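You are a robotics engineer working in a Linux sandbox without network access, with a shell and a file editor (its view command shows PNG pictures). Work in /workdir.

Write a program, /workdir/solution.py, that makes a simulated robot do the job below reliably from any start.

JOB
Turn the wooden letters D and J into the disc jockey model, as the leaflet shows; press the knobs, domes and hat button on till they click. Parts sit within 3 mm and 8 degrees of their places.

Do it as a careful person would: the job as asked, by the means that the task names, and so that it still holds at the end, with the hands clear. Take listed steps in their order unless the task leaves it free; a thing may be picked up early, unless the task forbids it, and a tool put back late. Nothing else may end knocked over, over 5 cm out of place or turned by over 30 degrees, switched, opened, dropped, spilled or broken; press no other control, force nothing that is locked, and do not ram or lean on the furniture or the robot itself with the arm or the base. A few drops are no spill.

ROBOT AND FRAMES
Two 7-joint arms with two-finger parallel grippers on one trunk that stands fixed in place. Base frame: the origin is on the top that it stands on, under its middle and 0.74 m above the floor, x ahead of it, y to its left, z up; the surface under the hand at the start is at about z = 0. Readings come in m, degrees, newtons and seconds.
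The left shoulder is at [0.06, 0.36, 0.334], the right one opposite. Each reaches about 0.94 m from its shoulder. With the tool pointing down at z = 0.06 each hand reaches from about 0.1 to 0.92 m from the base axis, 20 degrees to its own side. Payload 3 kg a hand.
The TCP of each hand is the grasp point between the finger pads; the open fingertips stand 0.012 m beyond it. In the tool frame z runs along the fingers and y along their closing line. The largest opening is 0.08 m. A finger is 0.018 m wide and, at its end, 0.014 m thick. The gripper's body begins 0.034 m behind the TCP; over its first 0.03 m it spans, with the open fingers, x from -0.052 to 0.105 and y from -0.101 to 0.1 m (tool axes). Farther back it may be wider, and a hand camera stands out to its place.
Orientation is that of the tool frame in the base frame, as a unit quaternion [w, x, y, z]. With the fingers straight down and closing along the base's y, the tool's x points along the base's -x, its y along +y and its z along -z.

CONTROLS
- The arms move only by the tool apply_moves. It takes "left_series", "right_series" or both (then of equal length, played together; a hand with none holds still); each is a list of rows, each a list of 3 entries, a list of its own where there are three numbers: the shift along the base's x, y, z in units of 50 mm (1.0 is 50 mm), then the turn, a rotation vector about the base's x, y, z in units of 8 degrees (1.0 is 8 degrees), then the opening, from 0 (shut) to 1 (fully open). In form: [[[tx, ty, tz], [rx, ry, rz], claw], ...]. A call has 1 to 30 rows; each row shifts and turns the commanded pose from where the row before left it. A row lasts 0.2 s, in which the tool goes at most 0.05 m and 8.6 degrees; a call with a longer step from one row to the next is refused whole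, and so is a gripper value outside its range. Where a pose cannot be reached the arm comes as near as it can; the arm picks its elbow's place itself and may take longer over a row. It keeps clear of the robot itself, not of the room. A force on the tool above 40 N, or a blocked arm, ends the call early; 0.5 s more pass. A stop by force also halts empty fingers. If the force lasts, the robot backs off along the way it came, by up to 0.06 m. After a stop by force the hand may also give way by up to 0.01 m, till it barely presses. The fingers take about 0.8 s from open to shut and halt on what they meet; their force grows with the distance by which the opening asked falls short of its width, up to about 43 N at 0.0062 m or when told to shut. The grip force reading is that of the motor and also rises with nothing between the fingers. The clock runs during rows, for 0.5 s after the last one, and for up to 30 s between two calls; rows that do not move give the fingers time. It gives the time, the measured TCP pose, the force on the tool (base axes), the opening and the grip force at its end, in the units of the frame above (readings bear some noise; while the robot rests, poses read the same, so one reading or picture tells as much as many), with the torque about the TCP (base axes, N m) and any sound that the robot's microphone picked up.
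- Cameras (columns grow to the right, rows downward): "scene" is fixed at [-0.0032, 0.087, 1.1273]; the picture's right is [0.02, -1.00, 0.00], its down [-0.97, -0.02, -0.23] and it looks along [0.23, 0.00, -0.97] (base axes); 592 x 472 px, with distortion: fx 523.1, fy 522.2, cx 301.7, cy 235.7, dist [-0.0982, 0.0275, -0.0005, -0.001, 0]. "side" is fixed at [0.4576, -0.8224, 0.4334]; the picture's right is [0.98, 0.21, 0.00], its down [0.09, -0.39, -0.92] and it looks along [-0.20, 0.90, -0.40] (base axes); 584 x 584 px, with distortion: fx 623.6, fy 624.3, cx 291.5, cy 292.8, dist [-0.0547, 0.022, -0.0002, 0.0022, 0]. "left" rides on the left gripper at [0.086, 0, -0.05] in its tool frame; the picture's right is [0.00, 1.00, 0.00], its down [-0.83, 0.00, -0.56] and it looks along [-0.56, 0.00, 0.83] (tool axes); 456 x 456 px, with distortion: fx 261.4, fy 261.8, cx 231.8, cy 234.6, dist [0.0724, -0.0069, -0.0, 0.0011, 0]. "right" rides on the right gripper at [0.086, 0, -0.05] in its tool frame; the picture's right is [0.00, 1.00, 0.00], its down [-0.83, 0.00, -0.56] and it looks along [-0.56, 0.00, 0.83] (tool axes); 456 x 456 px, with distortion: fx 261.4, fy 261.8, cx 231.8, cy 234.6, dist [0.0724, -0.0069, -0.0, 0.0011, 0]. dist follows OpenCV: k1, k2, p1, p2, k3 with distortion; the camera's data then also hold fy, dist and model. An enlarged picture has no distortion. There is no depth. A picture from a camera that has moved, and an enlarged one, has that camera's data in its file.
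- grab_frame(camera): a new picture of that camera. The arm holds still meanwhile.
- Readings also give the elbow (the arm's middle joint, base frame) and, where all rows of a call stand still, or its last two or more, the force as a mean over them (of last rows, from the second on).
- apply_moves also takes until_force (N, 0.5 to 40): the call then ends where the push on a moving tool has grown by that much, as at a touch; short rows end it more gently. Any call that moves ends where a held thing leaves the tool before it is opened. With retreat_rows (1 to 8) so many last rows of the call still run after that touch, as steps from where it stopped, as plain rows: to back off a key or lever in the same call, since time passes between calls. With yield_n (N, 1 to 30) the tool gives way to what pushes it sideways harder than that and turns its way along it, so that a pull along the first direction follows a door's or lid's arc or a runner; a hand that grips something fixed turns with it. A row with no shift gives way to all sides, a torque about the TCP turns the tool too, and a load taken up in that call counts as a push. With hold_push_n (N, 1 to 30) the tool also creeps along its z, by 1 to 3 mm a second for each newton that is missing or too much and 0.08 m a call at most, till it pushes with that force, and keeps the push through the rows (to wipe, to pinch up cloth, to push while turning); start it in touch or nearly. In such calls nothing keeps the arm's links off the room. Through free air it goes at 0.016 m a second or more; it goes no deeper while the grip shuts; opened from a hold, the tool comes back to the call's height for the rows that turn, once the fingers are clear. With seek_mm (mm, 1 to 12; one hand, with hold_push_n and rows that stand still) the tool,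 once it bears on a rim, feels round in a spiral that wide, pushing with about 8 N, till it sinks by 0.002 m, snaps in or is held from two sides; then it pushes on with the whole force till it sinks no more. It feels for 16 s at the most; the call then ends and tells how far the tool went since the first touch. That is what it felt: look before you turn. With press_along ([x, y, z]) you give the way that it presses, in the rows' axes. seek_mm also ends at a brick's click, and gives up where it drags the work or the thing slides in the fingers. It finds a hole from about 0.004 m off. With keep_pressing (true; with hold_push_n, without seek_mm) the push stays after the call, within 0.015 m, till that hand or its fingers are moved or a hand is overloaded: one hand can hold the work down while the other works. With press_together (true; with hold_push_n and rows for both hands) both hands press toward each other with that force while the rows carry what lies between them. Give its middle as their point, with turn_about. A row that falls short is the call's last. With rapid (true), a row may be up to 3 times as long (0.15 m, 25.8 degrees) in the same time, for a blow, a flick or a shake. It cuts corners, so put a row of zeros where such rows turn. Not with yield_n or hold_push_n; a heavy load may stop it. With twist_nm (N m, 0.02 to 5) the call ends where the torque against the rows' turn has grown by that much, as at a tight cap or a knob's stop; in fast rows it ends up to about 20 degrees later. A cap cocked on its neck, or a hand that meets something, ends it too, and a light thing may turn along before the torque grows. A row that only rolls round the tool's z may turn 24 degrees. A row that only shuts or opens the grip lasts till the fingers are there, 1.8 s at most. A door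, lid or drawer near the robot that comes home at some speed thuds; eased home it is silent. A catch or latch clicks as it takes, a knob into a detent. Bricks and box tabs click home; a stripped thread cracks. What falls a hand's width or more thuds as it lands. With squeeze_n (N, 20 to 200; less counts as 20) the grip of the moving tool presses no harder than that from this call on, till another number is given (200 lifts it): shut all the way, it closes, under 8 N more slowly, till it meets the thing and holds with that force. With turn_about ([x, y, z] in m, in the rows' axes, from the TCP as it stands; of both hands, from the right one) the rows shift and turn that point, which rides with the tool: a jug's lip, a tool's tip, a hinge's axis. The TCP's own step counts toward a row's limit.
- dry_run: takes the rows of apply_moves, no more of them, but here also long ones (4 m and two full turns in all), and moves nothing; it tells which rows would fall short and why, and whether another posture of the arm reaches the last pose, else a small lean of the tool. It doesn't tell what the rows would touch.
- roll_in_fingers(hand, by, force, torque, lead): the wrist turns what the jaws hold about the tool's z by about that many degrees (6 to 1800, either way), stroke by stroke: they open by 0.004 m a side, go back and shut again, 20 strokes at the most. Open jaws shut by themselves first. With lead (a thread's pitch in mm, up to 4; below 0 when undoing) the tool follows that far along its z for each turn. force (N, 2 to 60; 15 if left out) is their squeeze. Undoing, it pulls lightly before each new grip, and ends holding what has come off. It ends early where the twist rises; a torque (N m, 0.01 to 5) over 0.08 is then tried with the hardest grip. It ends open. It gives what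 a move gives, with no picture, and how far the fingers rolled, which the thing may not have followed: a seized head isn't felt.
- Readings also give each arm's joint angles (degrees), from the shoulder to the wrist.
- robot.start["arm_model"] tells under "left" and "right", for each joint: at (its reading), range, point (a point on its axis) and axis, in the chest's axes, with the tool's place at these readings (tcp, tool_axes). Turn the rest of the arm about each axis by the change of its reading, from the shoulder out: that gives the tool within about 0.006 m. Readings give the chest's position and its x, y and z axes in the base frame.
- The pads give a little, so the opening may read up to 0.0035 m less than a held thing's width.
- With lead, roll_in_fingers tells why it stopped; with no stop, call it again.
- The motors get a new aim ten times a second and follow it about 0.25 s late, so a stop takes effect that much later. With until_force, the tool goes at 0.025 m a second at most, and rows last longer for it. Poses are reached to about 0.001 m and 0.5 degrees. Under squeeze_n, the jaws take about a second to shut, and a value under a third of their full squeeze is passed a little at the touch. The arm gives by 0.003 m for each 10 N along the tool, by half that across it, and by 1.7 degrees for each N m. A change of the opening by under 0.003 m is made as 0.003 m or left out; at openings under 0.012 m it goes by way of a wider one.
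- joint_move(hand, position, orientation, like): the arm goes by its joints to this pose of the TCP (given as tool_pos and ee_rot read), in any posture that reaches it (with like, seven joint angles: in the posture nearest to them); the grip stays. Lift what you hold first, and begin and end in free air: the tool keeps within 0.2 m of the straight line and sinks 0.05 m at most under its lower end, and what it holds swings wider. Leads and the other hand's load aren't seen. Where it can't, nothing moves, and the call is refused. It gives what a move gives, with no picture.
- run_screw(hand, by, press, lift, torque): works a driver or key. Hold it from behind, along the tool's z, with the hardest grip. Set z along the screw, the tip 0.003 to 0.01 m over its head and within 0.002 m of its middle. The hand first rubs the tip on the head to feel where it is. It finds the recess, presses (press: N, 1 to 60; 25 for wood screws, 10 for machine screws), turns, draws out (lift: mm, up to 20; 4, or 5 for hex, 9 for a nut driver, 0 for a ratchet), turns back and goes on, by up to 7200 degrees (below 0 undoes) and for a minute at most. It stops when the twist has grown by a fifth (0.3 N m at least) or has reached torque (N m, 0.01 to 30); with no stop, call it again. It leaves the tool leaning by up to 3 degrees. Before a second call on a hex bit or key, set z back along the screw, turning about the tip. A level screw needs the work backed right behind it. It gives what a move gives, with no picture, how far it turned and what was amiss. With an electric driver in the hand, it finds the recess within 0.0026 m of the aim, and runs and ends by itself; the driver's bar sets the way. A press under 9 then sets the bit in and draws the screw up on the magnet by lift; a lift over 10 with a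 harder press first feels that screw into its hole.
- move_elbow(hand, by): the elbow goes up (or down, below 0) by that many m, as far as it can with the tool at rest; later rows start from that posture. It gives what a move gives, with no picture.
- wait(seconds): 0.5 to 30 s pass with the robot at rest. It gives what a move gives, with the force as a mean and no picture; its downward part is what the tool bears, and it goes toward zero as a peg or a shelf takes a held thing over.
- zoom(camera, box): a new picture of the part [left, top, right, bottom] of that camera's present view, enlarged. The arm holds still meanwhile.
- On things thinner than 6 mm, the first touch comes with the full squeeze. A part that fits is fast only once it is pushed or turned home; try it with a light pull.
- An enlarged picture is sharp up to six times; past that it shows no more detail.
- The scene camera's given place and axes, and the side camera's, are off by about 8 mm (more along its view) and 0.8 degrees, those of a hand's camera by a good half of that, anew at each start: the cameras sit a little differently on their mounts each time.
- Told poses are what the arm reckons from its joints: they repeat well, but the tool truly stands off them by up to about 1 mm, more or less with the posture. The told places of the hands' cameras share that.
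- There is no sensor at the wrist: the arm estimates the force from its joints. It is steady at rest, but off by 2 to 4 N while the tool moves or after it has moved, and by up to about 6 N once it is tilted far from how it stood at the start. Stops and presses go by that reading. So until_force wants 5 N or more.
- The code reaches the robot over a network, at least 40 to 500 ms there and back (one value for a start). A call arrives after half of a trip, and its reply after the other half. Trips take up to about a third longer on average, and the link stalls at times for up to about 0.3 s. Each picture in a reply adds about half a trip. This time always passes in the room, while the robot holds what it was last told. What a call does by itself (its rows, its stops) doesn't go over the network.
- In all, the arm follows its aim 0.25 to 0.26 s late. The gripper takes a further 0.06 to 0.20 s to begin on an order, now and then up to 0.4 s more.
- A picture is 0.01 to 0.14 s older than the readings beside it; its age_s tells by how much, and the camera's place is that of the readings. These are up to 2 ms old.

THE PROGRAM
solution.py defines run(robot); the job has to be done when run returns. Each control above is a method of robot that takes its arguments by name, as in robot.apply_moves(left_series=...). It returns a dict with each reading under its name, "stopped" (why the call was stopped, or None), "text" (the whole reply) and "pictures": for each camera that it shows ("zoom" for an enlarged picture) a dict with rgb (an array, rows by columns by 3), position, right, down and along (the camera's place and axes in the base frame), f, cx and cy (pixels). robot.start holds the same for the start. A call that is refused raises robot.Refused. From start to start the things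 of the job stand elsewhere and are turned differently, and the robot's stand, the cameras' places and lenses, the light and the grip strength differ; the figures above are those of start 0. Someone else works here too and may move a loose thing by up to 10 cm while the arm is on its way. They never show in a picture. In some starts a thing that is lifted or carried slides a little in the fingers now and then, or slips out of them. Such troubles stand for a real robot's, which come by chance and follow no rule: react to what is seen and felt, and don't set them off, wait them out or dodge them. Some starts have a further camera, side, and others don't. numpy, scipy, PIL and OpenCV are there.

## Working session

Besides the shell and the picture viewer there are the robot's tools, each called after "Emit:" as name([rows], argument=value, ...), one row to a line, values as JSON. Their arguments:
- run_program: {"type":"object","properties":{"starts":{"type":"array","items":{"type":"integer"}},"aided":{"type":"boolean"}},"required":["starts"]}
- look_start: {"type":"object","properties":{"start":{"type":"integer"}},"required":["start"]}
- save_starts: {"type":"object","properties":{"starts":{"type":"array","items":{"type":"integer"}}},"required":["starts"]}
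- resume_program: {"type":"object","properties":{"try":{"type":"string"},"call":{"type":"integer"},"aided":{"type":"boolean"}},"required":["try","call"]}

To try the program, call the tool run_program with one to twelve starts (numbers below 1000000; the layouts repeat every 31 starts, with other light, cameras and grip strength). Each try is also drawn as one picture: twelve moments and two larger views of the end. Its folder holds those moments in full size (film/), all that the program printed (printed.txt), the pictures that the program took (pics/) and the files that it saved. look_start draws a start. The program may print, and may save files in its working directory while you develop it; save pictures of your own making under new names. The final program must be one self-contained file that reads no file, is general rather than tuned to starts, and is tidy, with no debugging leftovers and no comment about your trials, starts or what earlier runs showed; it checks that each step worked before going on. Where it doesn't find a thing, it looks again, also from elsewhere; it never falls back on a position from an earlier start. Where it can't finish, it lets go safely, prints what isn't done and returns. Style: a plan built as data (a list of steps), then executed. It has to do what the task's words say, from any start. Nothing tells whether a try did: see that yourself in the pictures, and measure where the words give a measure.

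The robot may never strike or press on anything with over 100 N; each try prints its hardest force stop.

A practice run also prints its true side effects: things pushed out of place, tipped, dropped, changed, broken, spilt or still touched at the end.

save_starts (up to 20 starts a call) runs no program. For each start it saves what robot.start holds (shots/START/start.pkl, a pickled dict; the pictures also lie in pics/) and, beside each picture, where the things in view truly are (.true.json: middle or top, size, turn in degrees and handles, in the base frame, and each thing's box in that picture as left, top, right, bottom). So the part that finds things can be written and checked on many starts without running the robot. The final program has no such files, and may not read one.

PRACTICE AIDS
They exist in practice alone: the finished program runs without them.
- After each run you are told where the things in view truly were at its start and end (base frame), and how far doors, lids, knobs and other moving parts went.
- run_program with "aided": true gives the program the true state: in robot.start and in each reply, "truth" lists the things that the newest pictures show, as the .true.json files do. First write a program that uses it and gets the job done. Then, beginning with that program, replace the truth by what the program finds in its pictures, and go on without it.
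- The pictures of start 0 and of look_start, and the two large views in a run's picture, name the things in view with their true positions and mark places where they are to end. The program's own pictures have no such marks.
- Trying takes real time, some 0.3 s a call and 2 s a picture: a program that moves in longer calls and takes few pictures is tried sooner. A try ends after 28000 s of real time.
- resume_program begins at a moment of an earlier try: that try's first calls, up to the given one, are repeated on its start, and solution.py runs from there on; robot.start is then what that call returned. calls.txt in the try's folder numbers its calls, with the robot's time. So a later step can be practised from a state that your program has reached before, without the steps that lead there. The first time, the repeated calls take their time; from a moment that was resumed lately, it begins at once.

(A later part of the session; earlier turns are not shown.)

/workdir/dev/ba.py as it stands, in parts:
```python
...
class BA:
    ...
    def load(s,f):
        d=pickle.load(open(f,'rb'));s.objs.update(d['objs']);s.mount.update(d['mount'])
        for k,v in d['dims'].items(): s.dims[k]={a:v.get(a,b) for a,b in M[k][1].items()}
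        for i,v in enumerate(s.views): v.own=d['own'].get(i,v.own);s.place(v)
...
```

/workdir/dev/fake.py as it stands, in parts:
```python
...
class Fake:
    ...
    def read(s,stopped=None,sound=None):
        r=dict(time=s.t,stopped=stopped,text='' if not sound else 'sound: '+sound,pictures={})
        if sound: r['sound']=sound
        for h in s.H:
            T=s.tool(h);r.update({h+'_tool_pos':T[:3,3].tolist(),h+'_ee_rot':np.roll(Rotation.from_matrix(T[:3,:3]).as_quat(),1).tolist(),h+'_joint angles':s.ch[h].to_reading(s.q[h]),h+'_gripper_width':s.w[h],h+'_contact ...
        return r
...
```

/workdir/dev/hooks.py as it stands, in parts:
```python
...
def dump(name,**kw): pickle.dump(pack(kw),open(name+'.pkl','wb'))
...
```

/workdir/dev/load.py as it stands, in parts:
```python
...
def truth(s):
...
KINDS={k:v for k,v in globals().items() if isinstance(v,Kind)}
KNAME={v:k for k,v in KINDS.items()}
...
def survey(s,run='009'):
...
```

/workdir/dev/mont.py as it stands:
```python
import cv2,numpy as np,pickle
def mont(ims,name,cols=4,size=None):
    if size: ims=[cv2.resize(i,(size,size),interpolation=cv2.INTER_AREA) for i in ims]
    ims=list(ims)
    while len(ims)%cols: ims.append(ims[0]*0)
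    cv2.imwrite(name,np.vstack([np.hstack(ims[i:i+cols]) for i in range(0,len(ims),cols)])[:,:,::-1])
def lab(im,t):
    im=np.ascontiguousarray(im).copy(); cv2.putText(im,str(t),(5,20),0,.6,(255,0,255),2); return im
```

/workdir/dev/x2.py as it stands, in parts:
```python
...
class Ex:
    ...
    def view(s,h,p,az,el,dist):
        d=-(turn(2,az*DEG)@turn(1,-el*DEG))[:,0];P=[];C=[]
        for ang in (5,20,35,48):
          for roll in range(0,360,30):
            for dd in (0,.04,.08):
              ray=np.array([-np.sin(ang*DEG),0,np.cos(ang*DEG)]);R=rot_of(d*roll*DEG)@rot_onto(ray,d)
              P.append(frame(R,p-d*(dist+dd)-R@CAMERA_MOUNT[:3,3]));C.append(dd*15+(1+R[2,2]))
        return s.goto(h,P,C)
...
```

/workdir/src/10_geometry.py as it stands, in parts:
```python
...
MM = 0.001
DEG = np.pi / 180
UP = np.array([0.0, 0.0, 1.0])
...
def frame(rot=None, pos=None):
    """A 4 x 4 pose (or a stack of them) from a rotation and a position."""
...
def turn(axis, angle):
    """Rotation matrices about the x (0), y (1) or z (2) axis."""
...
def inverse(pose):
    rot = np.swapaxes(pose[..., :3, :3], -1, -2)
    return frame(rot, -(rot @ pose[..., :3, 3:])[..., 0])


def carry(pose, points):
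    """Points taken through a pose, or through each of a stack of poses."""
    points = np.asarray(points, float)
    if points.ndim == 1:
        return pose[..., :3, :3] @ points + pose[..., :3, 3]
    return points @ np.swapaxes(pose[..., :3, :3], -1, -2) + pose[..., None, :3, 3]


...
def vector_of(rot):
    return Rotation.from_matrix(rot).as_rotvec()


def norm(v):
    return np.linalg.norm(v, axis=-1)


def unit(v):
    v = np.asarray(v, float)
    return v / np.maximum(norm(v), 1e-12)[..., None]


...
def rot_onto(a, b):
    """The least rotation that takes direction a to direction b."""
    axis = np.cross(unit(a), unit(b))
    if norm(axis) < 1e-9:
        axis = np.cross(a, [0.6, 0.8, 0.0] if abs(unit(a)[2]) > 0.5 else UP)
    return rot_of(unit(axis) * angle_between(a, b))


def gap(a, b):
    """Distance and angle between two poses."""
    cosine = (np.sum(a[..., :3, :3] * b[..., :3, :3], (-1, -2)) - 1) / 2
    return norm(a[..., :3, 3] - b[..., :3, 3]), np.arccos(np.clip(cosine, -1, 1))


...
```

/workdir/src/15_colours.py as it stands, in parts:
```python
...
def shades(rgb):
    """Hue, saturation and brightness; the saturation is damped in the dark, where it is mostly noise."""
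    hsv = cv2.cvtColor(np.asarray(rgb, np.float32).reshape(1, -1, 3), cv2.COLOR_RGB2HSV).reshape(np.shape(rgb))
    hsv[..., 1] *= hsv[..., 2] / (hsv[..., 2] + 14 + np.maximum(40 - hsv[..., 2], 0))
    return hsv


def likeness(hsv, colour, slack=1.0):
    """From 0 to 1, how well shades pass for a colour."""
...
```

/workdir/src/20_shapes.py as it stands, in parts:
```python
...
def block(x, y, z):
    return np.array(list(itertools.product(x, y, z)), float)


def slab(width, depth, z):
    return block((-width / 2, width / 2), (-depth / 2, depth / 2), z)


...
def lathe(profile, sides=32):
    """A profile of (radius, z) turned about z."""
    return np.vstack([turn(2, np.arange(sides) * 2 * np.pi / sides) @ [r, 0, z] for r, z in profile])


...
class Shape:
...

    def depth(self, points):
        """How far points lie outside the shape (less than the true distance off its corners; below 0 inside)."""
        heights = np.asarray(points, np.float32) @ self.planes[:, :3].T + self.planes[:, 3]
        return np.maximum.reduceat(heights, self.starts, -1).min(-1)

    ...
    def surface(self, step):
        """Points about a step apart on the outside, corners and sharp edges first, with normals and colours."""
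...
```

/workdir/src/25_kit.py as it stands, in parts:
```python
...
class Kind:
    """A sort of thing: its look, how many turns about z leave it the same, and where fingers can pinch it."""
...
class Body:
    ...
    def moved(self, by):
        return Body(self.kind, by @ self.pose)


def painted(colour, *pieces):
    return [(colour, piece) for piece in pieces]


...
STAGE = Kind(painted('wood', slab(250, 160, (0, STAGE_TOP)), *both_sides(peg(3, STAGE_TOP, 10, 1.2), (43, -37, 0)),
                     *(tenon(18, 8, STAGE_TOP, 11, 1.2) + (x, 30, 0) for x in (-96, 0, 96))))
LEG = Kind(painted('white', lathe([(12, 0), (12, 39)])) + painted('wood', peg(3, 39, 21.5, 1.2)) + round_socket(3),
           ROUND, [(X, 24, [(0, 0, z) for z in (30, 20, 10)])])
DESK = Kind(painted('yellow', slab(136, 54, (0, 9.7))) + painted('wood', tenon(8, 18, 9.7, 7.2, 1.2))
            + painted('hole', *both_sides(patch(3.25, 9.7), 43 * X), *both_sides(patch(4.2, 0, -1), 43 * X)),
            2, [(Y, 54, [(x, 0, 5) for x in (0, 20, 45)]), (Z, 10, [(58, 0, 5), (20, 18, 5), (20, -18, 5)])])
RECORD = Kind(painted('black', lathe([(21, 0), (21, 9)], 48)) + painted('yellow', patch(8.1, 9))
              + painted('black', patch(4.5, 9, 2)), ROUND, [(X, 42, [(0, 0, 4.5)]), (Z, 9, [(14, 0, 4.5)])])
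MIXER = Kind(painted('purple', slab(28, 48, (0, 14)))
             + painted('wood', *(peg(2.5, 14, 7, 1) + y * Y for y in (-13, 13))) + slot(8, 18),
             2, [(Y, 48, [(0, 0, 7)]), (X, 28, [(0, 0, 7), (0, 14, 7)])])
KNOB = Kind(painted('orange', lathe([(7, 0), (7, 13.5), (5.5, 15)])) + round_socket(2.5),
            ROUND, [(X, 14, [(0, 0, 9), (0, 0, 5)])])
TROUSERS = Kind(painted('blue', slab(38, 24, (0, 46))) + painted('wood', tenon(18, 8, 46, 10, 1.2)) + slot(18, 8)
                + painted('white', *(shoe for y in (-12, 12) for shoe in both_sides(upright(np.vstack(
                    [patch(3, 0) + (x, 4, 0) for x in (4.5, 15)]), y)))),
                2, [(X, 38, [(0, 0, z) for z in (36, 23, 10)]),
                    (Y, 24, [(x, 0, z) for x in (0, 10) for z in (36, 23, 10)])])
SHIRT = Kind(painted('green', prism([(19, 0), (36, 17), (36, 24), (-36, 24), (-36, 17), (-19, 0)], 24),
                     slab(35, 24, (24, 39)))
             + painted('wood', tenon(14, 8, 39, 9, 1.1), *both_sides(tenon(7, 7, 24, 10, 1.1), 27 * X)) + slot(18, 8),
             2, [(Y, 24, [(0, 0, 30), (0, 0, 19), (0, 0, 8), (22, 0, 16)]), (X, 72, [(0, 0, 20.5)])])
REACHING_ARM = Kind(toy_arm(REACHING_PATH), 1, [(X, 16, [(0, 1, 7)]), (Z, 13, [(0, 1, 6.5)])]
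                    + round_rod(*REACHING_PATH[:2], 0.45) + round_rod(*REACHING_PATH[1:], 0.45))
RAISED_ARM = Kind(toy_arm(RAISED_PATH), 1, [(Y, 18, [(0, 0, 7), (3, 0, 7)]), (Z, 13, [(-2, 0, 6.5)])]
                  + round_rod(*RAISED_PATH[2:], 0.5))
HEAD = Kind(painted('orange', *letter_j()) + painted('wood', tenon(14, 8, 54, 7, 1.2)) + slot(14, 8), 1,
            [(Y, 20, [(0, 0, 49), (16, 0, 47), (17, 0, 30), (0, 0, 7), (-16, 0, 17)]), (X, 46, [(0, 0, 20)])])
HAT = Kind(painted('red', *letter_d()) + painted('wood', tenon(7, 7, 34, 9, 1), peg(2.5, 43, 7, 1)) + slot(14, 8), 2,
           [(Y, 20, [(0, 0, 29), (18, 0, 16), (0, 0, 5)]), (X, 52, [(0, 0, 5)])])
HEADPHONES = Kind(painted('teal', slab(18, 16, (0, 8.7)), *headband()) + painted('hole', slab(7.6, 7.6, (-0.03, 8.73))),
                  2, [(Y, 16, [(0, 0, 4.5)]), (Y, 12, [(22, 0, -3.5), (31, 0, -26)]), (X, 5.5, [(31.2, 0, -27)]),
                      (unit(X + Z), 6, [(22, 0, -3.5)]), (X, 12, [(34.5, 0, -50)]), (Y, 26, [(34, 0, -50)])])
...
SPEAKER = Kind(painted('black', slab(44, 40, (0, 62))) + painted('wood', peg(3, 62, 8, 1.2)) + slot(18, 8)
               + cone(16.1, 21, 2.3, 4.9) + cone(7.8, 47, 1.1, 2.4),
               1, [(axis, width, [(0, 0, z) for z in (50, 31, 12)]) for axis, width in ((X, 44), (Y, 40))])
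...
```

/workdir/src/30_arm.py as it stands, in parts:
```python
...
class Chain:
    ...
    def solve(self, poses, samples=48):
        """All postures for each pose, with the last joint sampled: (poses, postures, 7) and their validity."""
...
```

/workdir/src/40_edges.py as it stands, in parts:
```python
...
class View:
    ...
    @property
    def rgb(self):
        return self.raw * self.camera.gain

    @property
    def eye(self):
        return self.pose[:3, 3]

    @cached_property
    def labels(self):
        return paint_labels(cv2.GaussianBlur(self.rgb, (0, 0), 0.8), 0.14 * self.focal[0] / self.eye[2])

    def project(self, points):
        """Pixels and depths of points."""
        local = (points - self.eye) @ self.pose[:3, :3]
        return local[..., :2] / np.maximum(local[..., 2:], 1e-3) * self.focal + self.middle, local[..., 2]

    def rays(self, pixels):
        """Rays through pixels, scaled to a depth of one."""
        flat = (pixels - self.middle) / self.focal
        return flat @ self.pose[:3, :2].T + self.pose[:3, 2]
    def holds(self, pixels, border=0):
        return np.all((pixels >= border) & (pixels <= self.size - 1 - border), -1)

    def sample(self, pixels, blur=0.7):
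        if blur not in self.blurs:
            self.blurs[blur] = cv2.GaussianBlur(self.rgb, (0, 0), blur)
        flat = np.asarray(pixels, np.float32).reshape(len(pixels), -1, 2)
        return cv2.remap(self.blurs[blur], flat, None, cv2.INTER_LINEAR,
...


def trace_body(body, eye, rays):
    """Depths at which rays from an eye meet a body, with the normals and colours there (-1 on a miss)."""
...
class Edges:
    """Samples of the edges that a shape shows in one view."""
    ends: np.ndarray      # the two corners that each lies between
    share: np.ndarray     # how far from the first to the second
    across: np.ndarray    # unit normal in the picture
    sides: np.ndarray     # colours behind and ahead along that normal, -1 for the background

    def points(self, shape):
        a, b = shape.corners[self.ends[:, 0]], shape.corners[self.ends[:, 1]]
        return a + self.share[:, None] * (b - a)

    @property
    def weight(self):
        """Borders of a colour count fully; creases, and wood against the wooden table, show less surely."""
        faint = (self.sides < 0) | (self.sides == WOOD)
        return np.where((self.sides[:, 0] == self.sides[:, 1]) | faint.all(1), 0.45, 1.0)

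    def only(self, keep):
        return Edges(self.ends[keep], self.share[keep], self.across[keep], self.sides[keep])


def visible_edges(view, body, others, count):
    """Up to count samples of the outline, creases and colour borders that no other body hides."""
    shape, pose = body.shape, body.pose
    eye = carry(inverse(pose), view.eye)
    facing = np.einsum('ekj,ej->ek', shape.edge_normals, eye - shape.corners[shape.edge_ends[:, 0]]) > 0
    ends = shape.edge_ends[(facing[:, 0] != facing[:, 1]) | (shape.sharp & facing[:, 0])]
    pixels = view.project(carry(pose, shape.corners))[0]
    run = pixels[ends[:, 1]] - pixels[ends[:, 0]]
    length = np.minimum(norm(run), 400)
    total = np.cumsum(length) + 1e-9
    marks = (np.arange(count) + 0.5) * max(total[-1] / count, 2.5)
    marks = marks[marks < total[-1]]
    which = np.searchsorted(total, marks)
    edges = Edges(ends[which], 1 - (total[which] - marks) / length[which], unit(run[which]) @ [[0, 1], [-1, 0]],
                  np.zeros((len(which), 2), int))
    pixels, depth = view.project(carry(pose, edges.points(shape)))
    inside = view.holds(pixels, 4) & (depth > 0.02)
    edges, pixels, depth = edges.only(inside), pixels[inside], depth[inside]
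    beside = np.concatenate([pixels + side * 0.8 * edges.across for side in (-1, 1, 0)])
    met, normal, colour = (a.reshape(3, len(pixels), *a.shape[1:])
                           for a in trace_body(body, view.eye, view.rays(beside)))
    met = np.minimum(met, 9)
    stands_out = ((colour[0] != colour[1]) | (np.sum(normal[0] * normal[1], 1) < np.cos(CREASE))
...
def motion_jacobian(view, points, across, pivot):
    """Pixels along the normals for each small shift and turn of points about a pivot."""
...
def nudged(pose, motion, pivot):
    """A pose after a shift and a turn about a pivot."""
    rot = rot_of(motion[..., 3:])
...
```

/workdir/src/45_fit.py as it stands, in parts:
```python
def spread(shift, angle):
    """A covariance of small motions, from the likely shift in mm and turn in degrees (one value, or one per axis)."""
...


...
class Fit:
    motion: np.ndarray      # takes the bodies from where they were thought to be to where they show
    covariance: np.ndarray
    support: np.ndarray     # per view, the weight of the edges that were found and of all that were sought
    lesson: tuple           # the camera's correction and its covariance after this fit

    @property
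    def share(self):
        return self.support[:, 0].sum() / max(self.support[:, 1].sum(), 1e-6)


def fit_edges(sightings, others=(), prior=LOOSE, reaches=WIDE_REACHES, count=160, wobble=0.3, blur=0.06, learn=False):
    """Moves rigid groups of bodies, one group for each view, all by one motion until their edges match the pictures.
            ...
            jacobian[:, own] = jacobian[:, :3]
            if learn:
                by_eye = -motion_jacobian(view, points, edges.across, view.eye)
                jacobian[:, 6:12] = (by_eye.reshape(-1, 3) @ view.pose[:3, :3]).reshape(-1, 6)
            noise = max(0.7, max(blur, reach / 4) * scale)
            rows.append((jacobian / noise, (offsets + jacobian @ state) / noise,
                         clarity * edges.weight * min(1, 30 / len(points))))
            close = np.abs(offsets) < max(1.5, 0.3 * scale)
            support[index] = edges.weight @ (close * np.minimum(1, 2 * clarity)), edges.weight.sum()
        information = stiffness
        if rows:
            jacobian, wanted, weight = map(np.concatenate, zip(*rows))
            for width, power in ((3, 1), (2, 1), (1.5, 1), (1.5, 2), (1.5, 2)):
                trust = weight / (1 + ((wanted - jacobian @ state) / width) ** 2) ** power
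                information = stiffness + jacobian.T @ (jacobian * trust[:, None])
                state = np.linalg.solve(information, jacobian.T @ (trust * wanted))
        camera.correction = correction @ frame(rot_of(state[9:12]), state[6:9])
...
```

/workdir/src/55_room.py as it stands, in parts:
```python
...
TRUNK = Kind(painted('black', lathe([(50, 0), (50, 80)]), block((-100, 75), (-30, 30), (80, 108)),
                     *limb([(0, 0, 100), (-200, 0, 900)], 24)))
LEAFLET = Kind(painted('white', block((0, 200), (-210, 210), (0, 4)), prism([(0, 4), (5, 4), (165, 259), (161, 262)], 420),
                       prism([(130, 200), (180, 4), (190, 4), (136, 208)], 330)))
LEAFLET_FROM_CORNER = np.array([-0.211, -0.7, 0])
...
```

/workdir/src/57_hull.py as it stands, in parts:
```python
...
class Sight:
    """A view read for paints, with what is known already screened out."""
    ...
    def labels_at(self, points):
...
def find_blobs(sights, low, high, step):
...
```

```bash
cd /workdir; python - <<'E'
p='src/20_shapes.py';s=open(p).read()
s=s.replace('''    def depth(self, points):''','''    @cached_property
    def skin(self):
        return self.surface(np.clip(self.radius / 12, 1.2 * MM, 12 * MM))

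    def depth(self, points):''')
open(p,'w').write(s)
p='src/40_edges.py';s=open(p).read()
s=s.replace('''    sides: np.ndarray     # colours behind and ahead along that normal, -1 for the background
''','''    sides: np.ndarray     # colours behind and ahead along that normal, -1 for the background
    length: np.ndarray    # the pixels of edge that each stands for
''')
s=s.replace("return Edges(self.ends[keep], self.share[keep], self.across[keep], self.sides[keep])","return Edges(*(column[keep] for column in vars(self).values()))")
s=s.replace('''    marks = (np.arange(count) + 0.5) * max(total[-1] / count, 2.5)
''','''    spacing = max(total[-1] / count, 2.5)
    marks = (np.arange(count) + 0.5) * spacing
''')
s=s.replace("np.zeros((len(which), 2), int))","np.zeros((len(which), 2), int), np.full(len(which), spacing))")
s=s.replace("return np.where((self.sides[:, 0] == self.sides[:, 1]) | faint.all(1), 0.45, 1.0)","return np.where((self.sides[:, 0] == self.sides[:, 1]) | faint.all(1), 0.45, 1.0)")
open(p,'w').write(s)
p='src/45_fit.py';s=open(p).read()
s=s.replace("support[index] = edges.weight @ (close * np.minimum(1, 2 * clarity)), edges.weight.sum()","worth = edges.weight * edges.length / scale\n            support[index] = worth @ (close * np.minimum(1, 2 * clarity)), worth.sum()")
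s=s.replace("# per view, the weight of the edges that were found and of all that were sought","# per view, the millimetres of edge that were found and that were sought")
open(p,'w').write(s)
p='src/55_room.py';s=open(p).read()
s=s.replace("LEAFLET = Kind(","""FOOT = Kind(painted('white', lathe([(74, 0), (74, 15), (60, 130)]), np.vstack([block((-155, -10), (-98, 98), (0, 18)), slab(90, 130, (0, 18))])))
LEAFLET = Kind(""")
open(p,'w').write(s)
E
cat > src/58_search.py <<'E'


def spread_out(points, count):
    """Indices of points that lie as far apart as may be."""
    chosen, distance = [0], norm(points - points[0])
    for _ in range(min(count, len(points)) - 1):
        chosen.append(distance.argmax())
        distance = np.minimum(distance, norm(points - points[chosen[-1]]))
    return np.array(chosen)


class Outline:
    """A blob's paint in one view: samples of its border, and for each pixel the way to where the paint may be."""

    def __init__(self, sight, blob):
        self.view = view = sight.view
        pixels, depth = view.project(blob.points)
        self.scale = view.focal[0] * MM / max(depth.mean(), 0.03)
        self.step = max(1.0, 0.6 * self.scale)
        self.origin = pixels.min(0) - 40 * self.scale
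        shape = np.minimum((pixels.max(0) + 40 * self.scale - self.origin) / self.step, 500).astype(int)
        grid = self.origin + self.step * np.stack(np.indices(shape), -1)
        labels = sight.labels_at(view.eye + view.rays(grid.reshape(-1, 2)) * depth.mean()).reshape(shape)
        lumps = ndimage.label(ndimage.binary_opening(labels == blob.colour))[0]
        touched = lumps[self.cells(pixels)]
        own = np.isin(lumps, touched[touched > 0])
        border = grid[own & ~ndimage.binary_erosion(own)]
        self.border = border[spread_out(border, 36)] if len(border) > 12 else None
        barred = (labels == WOOD) | ((labels == BACKDROP) & (blob.colour < WHITE))
        nearest = ndimage.distance_transform_edt(barred, return_distances=False, return_indices=True)
        self.pull = np.moveaxis(nearest - np.indices(shape), 0, -1) * self.step
        self.shape = shape

    def cells(self, pixels):
        return tuple(np.moveaxis(np.round((pixels - self.origin) / self.step).astype(int), -1, 0))

    def misses(self, points):
        """For sets of model points: those that should move in the picture, and by how many pixels."""
        pixels = self.view.project(points)[0]
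        outside = self.pull[self.cells(np.clip(pixels, self.origin, self.origin + (self.shape - 1) * self.step))]
        nearest = np.argmin(np.sum(pixels ** 2, -1)[:, None] - 2 * self.border @ np.swapaxes(pixels, 1, 2), -1)
        uncovered = self.border - np.take_along_axis(pixels, nearest[..., None], 1)
        return (np.concatenate([points[:, ::3], np.take_along_axis(points, nearest[..., None], 1)], 1),
                np.concatenate([outside[:, ::3], uncovered], 1))


def guess_poses(kind, blob, outlines, count, rng):
    """Unlike poses in which a kind's paint fills the outlines, the likeliest first."""
    points, _, colours = kind.shape.skin
    paint = points[colours == kind.colour]
    paint, hull = paint[spread_out(paint, 120)], points[spread_out(points, 30)]
    ups = [up for up in itertools.product((0, 1, -1), repeat=3) if 0 < np.abs(up).sum() < 3]
    rots = np.concatenate([turn(2, np.arange(12) * 30 * DEG) @ rot_onto(up, UP) for up in ups])
    places = np.vstack([np.tile(blob.centre, (len(rots), 1)), rng.choice(blob.points, len(rots))])
    rots = np.concatenate([rots, rots])
    poses = frame(rots, places - rots @ paint.mean(0))
    for width, keep in ((12, 432), (8, 432), (6, 300), (4, 200), (3, 200), (3, 120), (2, 120), (2, 120), (2, 120)):
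        centres, cloud = carry(poses, paint.mean(0)), carry(poses, paint)
        square = np.diag([1 / (20 * MM)] * 3 + [1 / (25 * DEG)] * 3) ** 2 * 4
        slope, cost = 0, 0
        for outline in outlines:
            moving, offsets = outline.misses(cloud)
            size = norm(offsets) / outline.scale
            jacobian = motion_jacobian(outline.view, moving, unit(offsets), centres[:, None]) / outline.scale
            weighted = np.swapaxes(jacobian, 1, 2) / (width ** 2 + size ** 2)[:, None]
            square, slope = square + weighted @ jacobian, slope + weighted @ size[..., None]
            cost += np.log1p((size / width) ** 2).mean(-1) / len(outlines)
        poses = nudged(poses, 1.3 * np.linalg.solve(square, slope)[..., 0], centres)
        lowest = carry(poses, hull)[..., 2].min(-1)
        cost += np.log1p((np.minimum(lowest + 2 * MM, 0) / (8 * MM)) ** 2)
        order = np.argsort(cost)[:keep]
        poses, cost = poses[order], cost[order]
    chosen = []
    for pose in poses[cost < cost[0] + 0.35]:
        if not any(alike(kind, pose, other, 4 * MM, 25 * DEG) for other in chosen):
            chosen.append(pose)
    return chosen[:count]


def alike(kind, a, b, distance, angle):
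    shift, turned = gap(a @ kind.symmetries, b)
    return norm(carry(a, kind.shape.centre) - carry(b, kind.shape.centre)) < distance and turned.min() < angle


def colour_match(body, sights):
    """How well the pictures show the body's colours where they should, from 0 to 1; its small marks count, too."""
    points, normals, colours = body.shape.skin
    points, normals = carry(body.pose, points), normals @ body.pose[:3, :3].T
    likes, which = [np.zeros(0)], [np.zeros(0, int)]
    for sight in sights:
        rays = points - sight.view.eye
        seen = (np.sum(unit(rays) * normals, 1) < -0.25) & (colours != HOLE) & (sight.labels_at(points) != UNSEEN)
        seen[seen] = trace_body(body, sight.view.eye, rays[seen])[0] > 0.998
        if seen.any():
            rgb = sight.view.sample(sight.view.project(points[seen])[0][:, None])[:, 0]
            likes.append(likeness(shades(rgb), colours[seen], 1.5))
            which.append(colours[seen])
    likes, which = np.concatenate(likes), np.concatenate(which)
    weights = np.bincount(which)[which] ** -0.5
    return likes @ weights / max(weights.sum(), 1e-6)


@dataclass
class Finding:
    body: Body
    fit: Fit
    colour: float

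    @property
    def evidence(self):
        found, sought = self.fit.support.sum(0)
        return (found - 0.8 * (sought - found)) * self.colour


def search(kind, blob, sights, known, rng):
    """The ways in which a kind may lie in a blob, the best first."""
    outlines = [outline for outline in (Outline(sight, blob) for sight in sights) if outline.border is not None]
    findings = []
    if len(outlines) >= 2:
        for pose in guess_poses(kind, blob, outlines, 24, rng):
            body = Body(kind, pose)
            fit = fit_edges([(outline.view, [body]) for outline in outlines], known, spread(4, 12), (4, 2.5, 1.5, 0.8), 100)
            body = body.moved(fit.motion)
            findings.append(Finding(body, fit, colour_match(body, sights)))
    return sorted(findings, key=lambda finding: -finding.evidence)
E
cat >> dev/load.py <<'E'
TN={'toy speaker':SPEAKER,'desk leg':LEG,'toy record':RECORD,'desk top':DESK,'mixer block':MIXER,'trouser block':TROUSERS,'shirt block':SHIRT,'reaching arm':REACHING_ARM,'raised arm':RAISED_ARM,'j-shaped head':HEAD,'d-shaped hat':HAT,'toy headphones':HEADPHONES,'mixer knob':KNOB,'model stage':STAGE}
def desc(b):
    R=b.pose[:3,:3];return '%s(%.0f,%.0f,%.1f) yaw %.0f up[%.2f %.2f %.2f] low %.1f'%(KNAME[b.kind],*(b.centre/MM),np.arctan2(R[1,0],R[0,0])/DEG,*R[2],b.cloud[:,2].min()/MM)
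def crop_overlay(v,bodies,c,r,others=(),size=200):
    p,z=v.project(c);h=r*v.focal[0]/z;k=size/(2*h);M=np.array([[k,0,size/2-k*p[0]],[0,k,size/2-k*p[1]]]);im=cv2.warpAffine(np.clip(v.rgb,0,255).astype('u1'),M,(size,size),flags=cv2.INTER_AREA if k<1 else cv2.INTER_CUBIC)
    for b in bodies:
        e=visible_edges(v,b,others,200)
        for q in v.project(carry(b.pose,e.points(b.shape)))[0]: cv2.circle(im,tuple(np.round((q*k+M[:,2])*8).astype(int)),6,(255,0,0) if b.kind is HEADPHONES else (0,255,255),-1,cv2.LINE_AA,3)
    return im
E
cat > tmp/s10.py <<'E'
import sys;sys.path.insert(0,'dev')
from load import *
import time
rng=np.random.default_rng(0);ims=[]
for s in eval(sys.argv[1]):
    d=survey(s);c=d['corner'];V=d['views'];T=truth(s)
    fx=[Body(LEAFLET,frame(pos=c+LEAFLET_FROM_CORNER)),Body(TRUNK,np.eye(4))]+[Body(FOOT,frame(pos=[.06,y,0])) for y in(.36,-.36)]
    S=[Sight(v,fx,c) for v in V];B=find_blobs(S,(0,c[1]-1.4,0),(c[0],c[1],.08),.004)
    for name,ts in T.items():
        k=TN[name]
        if k is STAGE: continue
        for t in ts:
            b=min((b for b in B if b.colour==k.colour and b.volume>1.5e-6),key=lambda b:norm(b.centre-t['centre']));t0=time.time()
            SS=[x for x in S if np.mean(x.labels_at(b.points)!=UNSEEN)>.3]
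            F=search(k,b,SS,[],rng)
            if not F: print('none',name);continue
            f=F[0];alt=next((g for g in F if not alike(k,g.body.pose,f.body.pose,4*MM,20*DEG)),None)
            print(s,len(SS),len(F),'%.1fs'%(time.time()-t0),desc(f.body),'| ev %.0f sh %.2f col %.2f'%(f.evidence,f.fit.share,f.colour),'| alt %.0f'%(alt.evidence if alt else 0),'| true',(np.array(t['centre'])*1000).round().astype(int),t.get('turn',t.get('yaw_deg')))
            SS.sort(key=lambda x:-np.mean(x.labels_at(b.points)!=UNSEEN));ims+=[crop_overlay(x.view,[f.body],f.body.centre,k.shape.radius*1.2) for x in SS[:2]]
mont(ims,'tmp/a.png',10)
E
python tmp/s10.py "(0,7)"
```

```text
0 5 24 1.4s SPEAKER(390,459,40.0) yaw 105 up[0.00 -0.00 1.00] low 4.9 | ev 1182 sh 0.96 col 0.94 | alt 837 | true [390 457  41] None
0 5 24 1.5s SPEAKER(443,351,37.2) yaw -103 up[0.04 -0.16 0.99] low -1.4 | ev 1370 sh 0.94 col 0.90 | alt 1156 | true [442 349  39] None
0 7 18 1.3s LEG(283,244,35.2) yaw 71 up[0.00 -0.00 1.00] low 4.9 | ev 697 sh 0.96 col 0.80 | alt -43 | true [283 243  37] None
0 5 23 1.1s LEG(321,307,35.8) yaw 59 up[0.00 0.00 1.00] low 5.5 | ev 482 sh 0.95 col 0.70 | alt 149 | true [321 306  37] None
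0 4 3 0.4s RECORD(163,526,3.0) yaw -30 up[0.02 -0.02 1.00] low -2.1 | ev 529 sh 0.94 col 0.71 | alt 417 | true [164 524   5] None
0 5 13 0.9s DESK(255,403,13.7) yaw 90 up[0.00 -0.01 1.00] low 4.5 | ev 1630 sh 0.85 col 0.95 | alt 1283 | true [255 402  15] None
0 2 7 0.3s MIXER(526,419,6.1) yaw -165 up[-0.04 -0.00 1.00] low -5.1 | ev 417 sh 0.96 col 0.81 | alt 32 | true [524 418  11] None
0 6 24 1.5s TROUSERS(414,-29,26.6) yaw 65 up[0.00 -0.00 1.00] low -1.5 | ev 913 sh 0.89 col 0.85 | alt 349 | true [413 -30  28] None
0 5 24 1.3s SHIRT(208,-218,28.2) yaw -92 up[0.01 0.01 1.00] low 3.9 | ev 1446 sh 0.89 col 0.84 | alt 441 | true [ 208 -218   30] None
0 5 24 1.4s REACHING_ARM(206,-286,11.0) yaw -90 up[0.00 0.00 1.00] low 4.5 | ev 529 sh 0.86 col 0.93 | alt 250 | true [ 205 -285   12] None
0 3 24 0.9s RAISED_ARM(486,-145,7.7) yaw -124 up[-0.18 0.98 0.01] low -0.8 | ev 330 sh 0.87 col 0.92 | alt 112 | true [ 485 -145    8] None
0 5 24 1.5s HEAD(233,-340,28.8) yaw 13 up[0.00 -0.01 1.00] low -1.7 | ev 964 sh 0.84 col 0.91 | alt 380 | true [ 233 -340   31] None
0 4 24 1.2s HAT(338,-216,29.9) yaw 145 up[-0.00 0.00 1.00] low 4.8 | ev 790 sh 0.90 col 0.87 | alt 287 | true [ 338 -216   31] None
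0 5 1 0.5s HEADPHONES(428,-324,12.6) yaw 83 up[-0.00 -1.00 0.02] low -0.9 | ev 1409 sh 0.90 col 0.86 | alt 0 | true [ 427 -324   13] None
0 6 2 0.5s KNOB(218,302,11.8) yaw 90 up[0.03 0.01 1.00] low 4.1 | ev 347 sh 0.93 col 0.96 | alt 311 | true [218 301  14] None
7 2 24 0.6s SPEAKER(486,432,32.1) yaw -12 up[0.00 0.00 1.00] low -2.9 | ev 554 sh 0.93 col 0.95 | alt 450 | true [486 430  35] None
7 5 24 1.5s SPEAKER(474,46,32.7) yaw -177 up[0.00 -0.00 1.00] low -2.4 | ev 1227 sh 0.92 col 0.89 | alt 1174 | true [474  45  35] None
7 5 24 1.2s LEG(542,182,28.3) yaw 25 up[-0.00 0.00 1.00] low -1.9 | ev 395 sh 0.81 col 0.79 | alt 279 | true [542 183  31] None
7 5 19 1.0s LEG(371,241,35.8) yaw -83 up[-0.01 0.00 1.00] low 5.5 | ev 563 sh 0.91 col 0.78 | alt 11 | true [372 240  37] None
7 3 5 0.4s RECORD(396,403,2.1) yaw 6 up[-0.07 0.01 1.00] low -3.9 | ev 209 sh 0.83 col 0.78 | alt 202 | true [398 402   5] None
7 6 2 0.6s RECORD(193,22,2.2) yaw 61 up[0.01 -0.05 1.00] low -3.3 | ev 481 sh 0.82 col 0.71 | alt 434 | true [194  21   5] None
7 4 8 0.6s DESK(303,253,14.0) yaw 90 up[-0.00 0.01 1.00] low 5.1 | ev 1499 sh 0.85 col 0.95 | alt 1334 | true [305 252  15] None
7 6 21 1.3s MIXER(243,107,14.9) yaw 38 up[-0.00 0.01 1.00] low 4.2 | ev 1036 sh 0.94 col 0.78 | alt 769 | true [244 106  17] None
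7 5 24 1.2s TROUSERS(469,-506,11.1) yaw -13 up[-0.00 1.00 -0.00] low -1.0 | ev 719 sh 0.92 col 0.86 | alt 279 | true [ 469 -505   12] None
7 5 24 1.3s SHIRT(240,-355,27.9) yaw -90 up[0.01 -0.00 1.00] low 3.8 | ev 1130 sh 0.82 col 0.81 | alt 481 | true [ 240 -355   30] None
7 5 24 1.3s REACHING_ARM(255,-436,10.1) yaw -89 up[0.00 0.02 1.00] low 3.3 | ev 465 sh 0.84 col 0.93 | alt 130 | true [ 256 -435   12] None
7 3 24 0.9s RAISED_ARM(567,-323,19.3) yaw 158 up[-0.24 0.10 0.96] low -2.0 | ev 105 sh 0.60 col 0.79 | alt 94 | true [ 571 -312    8] None
7 3 24 0.9s HEAD(564,-432,30.1) yaw -159 up[-0.00 -0.00 1.00] low -0.4 | ev 826 sh 0.90 col 0.94 | alt 377 | true [ 563 -431   31] None
7 5 24 1.4s HAT(337,-356,29.5) yaw 171 up[-0.01 -0.00 1.00] low 4.3 | ev 645 sh 0.79 col 0.83 | alt 90 | true [ 337 -355   31] None
7 6 4 0.7s HEADPHONES(353,-305,14.8) yaw -53 up[0.01 1.00 -0.07] low 3.3 | ev 1742 sh 0.83 col 0.83 | alt 0 | true [ 353 -304   17] None
```

View /workdir/tmp/a.png

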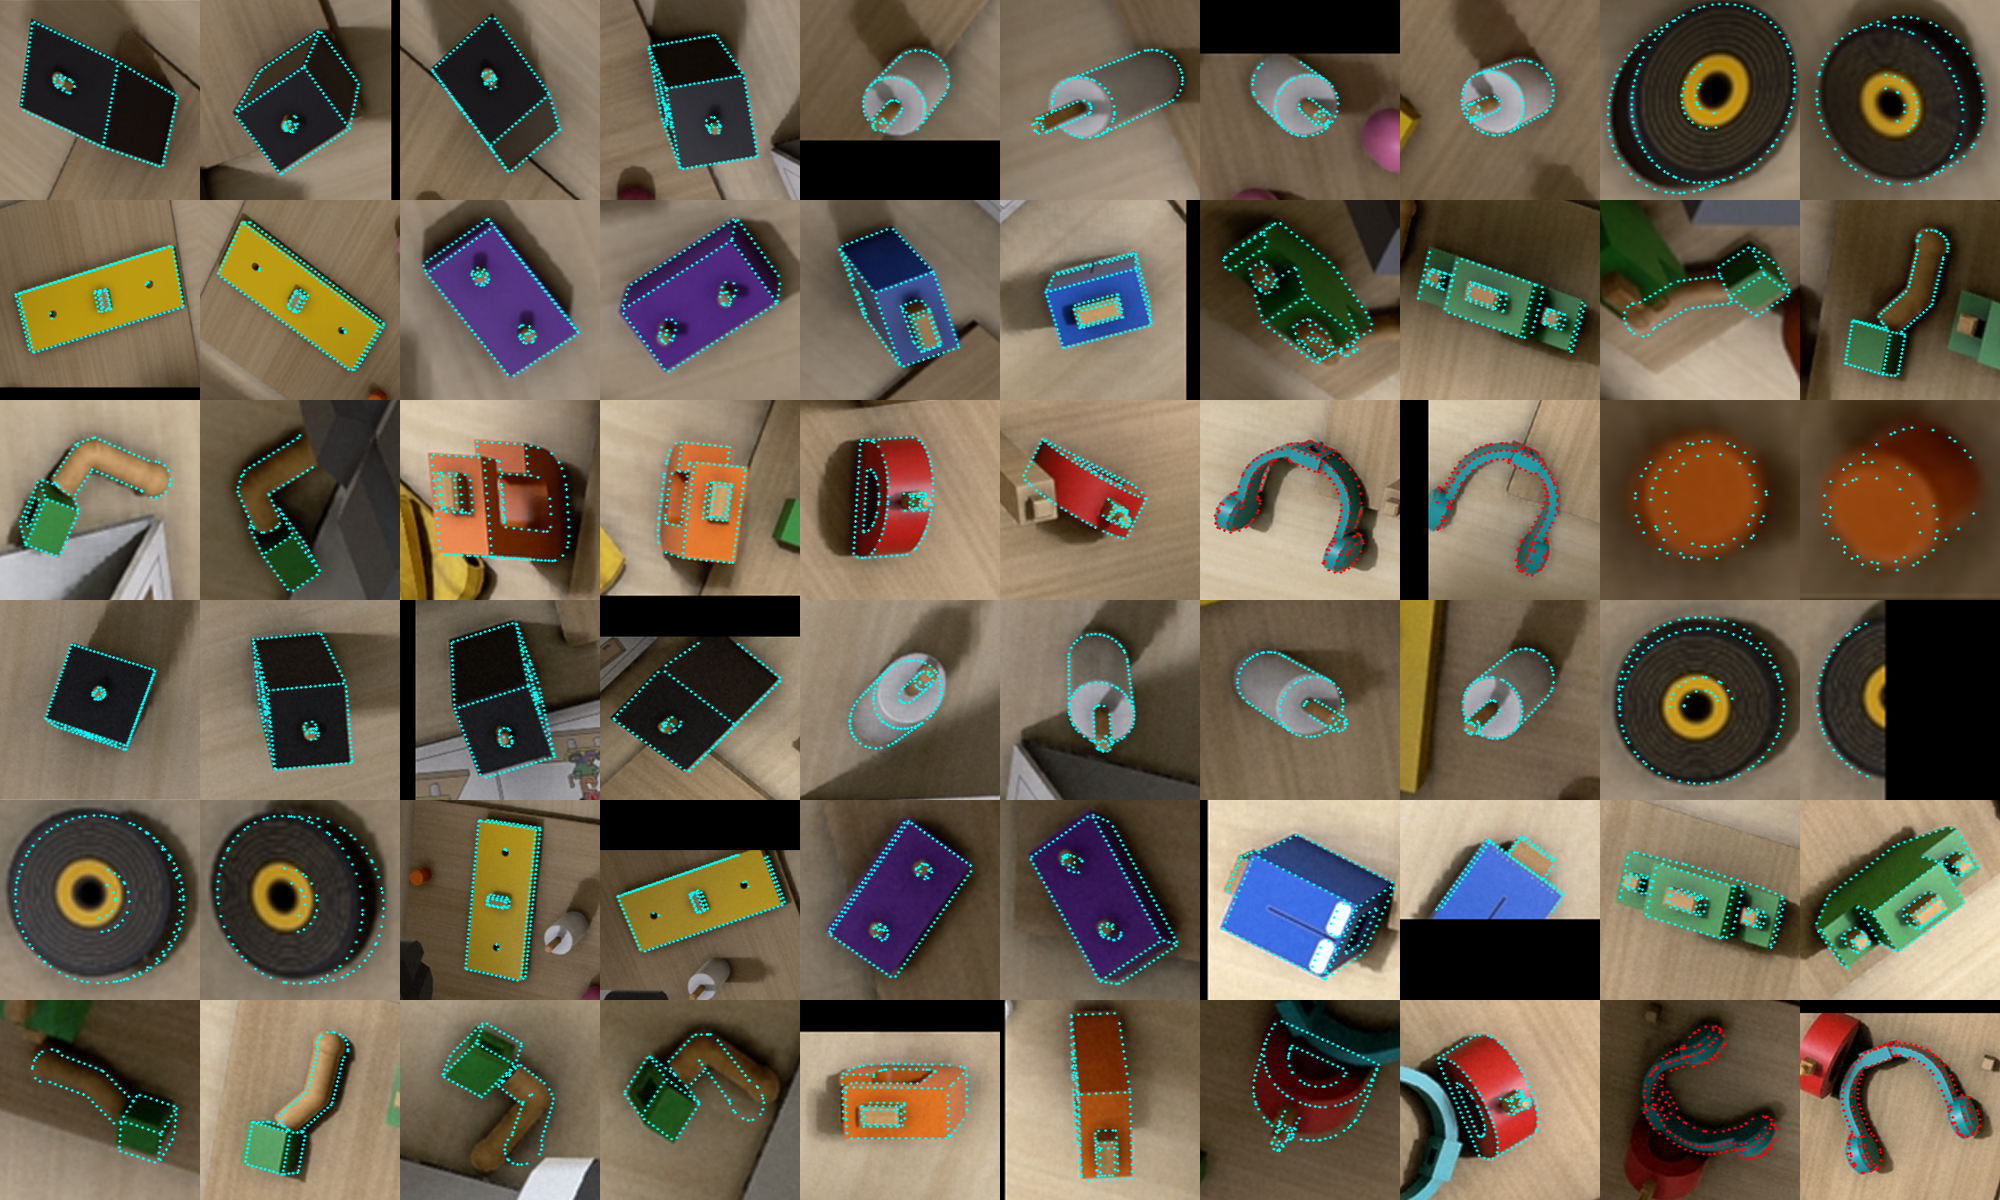

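```bash
cd /workdir; cat > tmp/s11.py <<'E'
import sys;sys.path.insert(0,'dev')
from load import *
import time
rng=np.random.default_rng(0)
for s in eval(sys.argv[1]):
    d=survey(s);c=d['corner'];V=d['views'];T=truth(s);fn=f'tmp/bodies{s}.pkl'
    if not os.path.exists(fn):
        fx=[Body(LEAFLET,frame(pos=c+LEAFLET_FROM_CORNER)),Body(TRUNK,np.eye(4))]+[Body(FOOT,frame(pos=[.06,y,0])) for y in(.36,-.36)]
        S=[Sight(v,fx,c) for v in V];B=find_blobs(S,(0,c[1]-1.4,0),(c[0],c[1],.08),.004);L=[]
        for name,ts in T.items():
            k=TN[name]
            if k is STAGE: continue
            for t in ts:
                b=min((b for b in B if b.colour==k.colour and b.volume>1.5e-6),key=lambda b:norm(b.centre-t['centre']))
                SS=[x for x in S if np.mean(x.labels_at(b.points)!=UNSEEN)>.3];F=search(k,b,SS,[],rng)
                if F:
                    f=F[0];e=(f.body.centre-t['centre'])/MM;alt=next((g for g in F if not alike(k,g.body.pose,f.body.pose,4*MM,20*DEG)),None)
                    if norm(e)>4 or f.fit.share<.75: print('  ?',s,desc(f.body),e.round(1),round(f.fit.share,2),round(f.colour,2),len(SS))
                    if f.fit.share>.75: L.append((KNAME[k],f.body.pose,t['centre']))
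                else: print('none',s,name)
        pickle.dump(L,open(fn,'wb'))
    L=pickle.load(open(fn,'rb'));bodies=[Body(KINDS[k],p) for k,p,_ in L]
    for cam in (V[0].camera,V[-1].camera):
        vs=lambda b:[v for v in V if v.camera is cam and v.holds(v.project(b.centre)[0])]
        def errs():
            E=[]
            for b,(_,_,t) in zip(bodies,L):
                if len(vs(b))>=3:
                    f=fit_edges([(v,[b]) for v in vs(b)],[o for o in bodies if o is not b],spread(3,5),(3,1.5,.8,.8),wobble=.5,blur=.3);E.append((b.moved(f.motion).centre-t)/MM)
            return np.median(E,0).round(2),np.std(E,0).round(2),len(E)
        c0=cam.correction;print(s,'before',*errs(),'sd',(np.sqrt(np.diag(cam.covariance))/([MM]*3+[DEG]*3)).round(2))
        for b in bodies:
            if len(vs(b))>=3:
                f=fit_edges([(v,[b]) for v in vs(b)],[o for o in bodies if o is not b],spread(3,5),(3,1.5,.8,.8),wobble=1.0,blur=.3,learn=True);cam.correction,cam.covariance=f.lesson
        D=inverse(c0)@cam.correction;print('   after',*errs(),'d',(D[:3,3]/MM).round(2),(vector_of(D[:3,:3])/DEG).round(2),'sd',(np.sqrt(np.diag(cam.covariance))/([MM]*3+[DEG]*3)).round(2))
E
python tmp/s11.py "(0,19,8)" > tmp/o1 & python tmp/s11.py "(22,3,7)" > tmp/o2; wait; cat tmp/o1 tmp/o2
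```

```text
  ? 0 MIXER(526,419,6.1) yaw -165 up[-0.04 -0.00 1.00] low -5.1 [ 1.7  0.8 -4.9] 0.96 0.81 2
0 before [-0.06  1.41 -2.02] [0.88 0.4  1.  ] 8 sd [0.73 0.91 0.51 0.62 0.36 0.22]
   after [ 0.21  0.84 -0.88] [0.55 0.21 0.53] 8 d [-0.05 -0.3   0.2 ] [-0.21  0.03 -0.01] sd [0.18 0.2  0.25 0.05 0.04 0.06]
0 before [ 0.45 -0.05 -0.84] [0.35 0.53 0.34] 7 sd [0.76 0.91 0.57 0.61 0.36 0.23]
   after [0.56 0.43 0.02] [0.23 0.4  0.38] 7 d [-0.09 -0.17  0.16] [-0.13  0.04 -0.02] sd [0.19 0.22 0.24 0.06 0.04 0.07]
19 before [-0.28  1.1  -1.39] [0.33 0.51 0.54] 8 sd [0.78 0.92 0.57 0.6  0.37 0.23]
   after [-0.09  1.04 -1.35] [0.39 0.56 0.45] 8 d [-0.21 -0.11  0.03] [-0.07  0.06 -0.12] sd [0.2  0.21 0.25 0.05 0.05 0.07]
19 before [-1.29  0.08 -0.25] [0.4  0.26 0.65] 7 sd [0.74 0.89 0.51 0.59 0.36 0.21]
   after [-0.37 -0.36 -0.21] [0.34 0.18 0.41] 7 d [-0.18 -0.25  0.11] [-0.17  0.11 -0.01] sd [0.21 0.22 0.25 0.07 0.06 0.07]
  ? 8 DESK(304,552,12.0) yaw 90 up[0.01 0.01 1.00] low 3.0 [-1.   0.1 -3. ] 0.74 0.96 4
8 before [-0.71 -0.48 -2.57] [0.61 0.67 0.64] 7 sd [0.77 0.89 0.55 0.58 0.36 0.22]
   after [-0.38 -0.11 -0.84] [0.33 0.29 0.44] 7 d [ 0.1  -0.32  0.27] [-0.22 -0.06 -0.  ] sd [0.2  0.21 0.25 0.05 0.04 0.08]
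8 before [-0.63 -0.43 -1.35] [0.55 0.9  1.07] 6 sd [0.76 0.91 0.55 0.61 0.37 0.23]
   after [-0.01 -0.11 -0.37] [0.4  0.49 0.32] 6 d [-0.32 -0.21  0.12] [-0.14  0.13 -0.13] sd [0.19 0.21 0.26 0.06 0.05 0.09]
22 before [-0.01  0.93 -0.25] [0.25 0.43 0.25] 8 sd [0.74 0.89 0.54 0.6  0.36 0.22]
   after [ 0.57  0.71 -0.23] [0.3  0.33 0.28] 8 d [ 0.11 -0.15  0.1 ] [-0.1   0.01  0.12] sd [0.21 0.24 0.25 0.1  0.08 0.06]
22 before [ 0.07 -0.44 -2.56] [0.54 1.01 0.68] 8 sd [0.72 0.89 0.5  0.6  0.36 0.21]
   after [ 0.6  -0.05 -0.97] [0.26 0.58 0.29] 8 d [ 0.11 -0.28  0.22] [-0.2  -0.01  0.09] sd [0.19 0.2  0.24 0.05 0.04 0.07]
  ? 3 SPEAKER(542,332,28.8) yaw -41 up[1.00 -0.04 0.03] low 4.8 [ 2.3 17.6 -6.2] 0.48 0.8 4
  ? 3 RECORD(539,324,28.9) yaw -23 up[0.48 0.15 0.86] low 14.4 [-26.9 -56.   23.9] 0.39 0.73 4
3 before [-0.5   0.03 -0.64] [0.42 0.24 0.61] 7 sd [0.7  0.89 0.52 0.61 0.35 0.22]
   after [-0.35 -0.34 -0.23] [0.4  0.19 0.27] 7 d [ 0.14 -0.19  0.1 ] [-0.14 -0.01  0.13] sd [0.19 0.2  0.24 0.05 0.04 0.07]
3 before [-0.47 -0.65 -1.05] [0.62 0.83 1.05] 8 sd [0.77 0.92 0.54 0.6  0.37 0.22]
   after [ 0.05 -0.35 -0.63] [0.42 0.68 0.64] 9 d [ 0.23 -0.17  0.12] [-0.12 -0.07  0.12] sd [0.2  0.2  0.25 0.05 0.04 0.07]
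  ? 7 RAISED_ARM(566,-322,23.5) yaw 152 up[-0.30 0.28 0.91] low 1.9 [-4.8 -9.9 15.5] 0.61 0.79 3
7 before [-1.53  0.88 -1.95] [0.67 0.47 1.1 ] 6 sd [0.74 0.89 0.5  0.59 0.37 0.21]
   after [-0.34  0.09 -1.04] [0.35 0.34 0.57] 6 d [-0.12 -0.41  0.29] [-0.29  0.07 -0.  ] sd [0.2  0.21 0.26 0.07 0.07 0.06]
7 before [ 0.37 -0.99 -1.17] [0.35 0.28 0.39] 6 sd [0.84 0.94 0.58 0.59 0.38 0.23]
   after [ 0.25 -0.43 -0.52] [0.27 0.29 0.4 ] 6 d [-0.23 -0.11  0.14] [-0.08  0.11 -0.05] sd [0.2  0.23 0.26 0.06 0.05 0.07]
```

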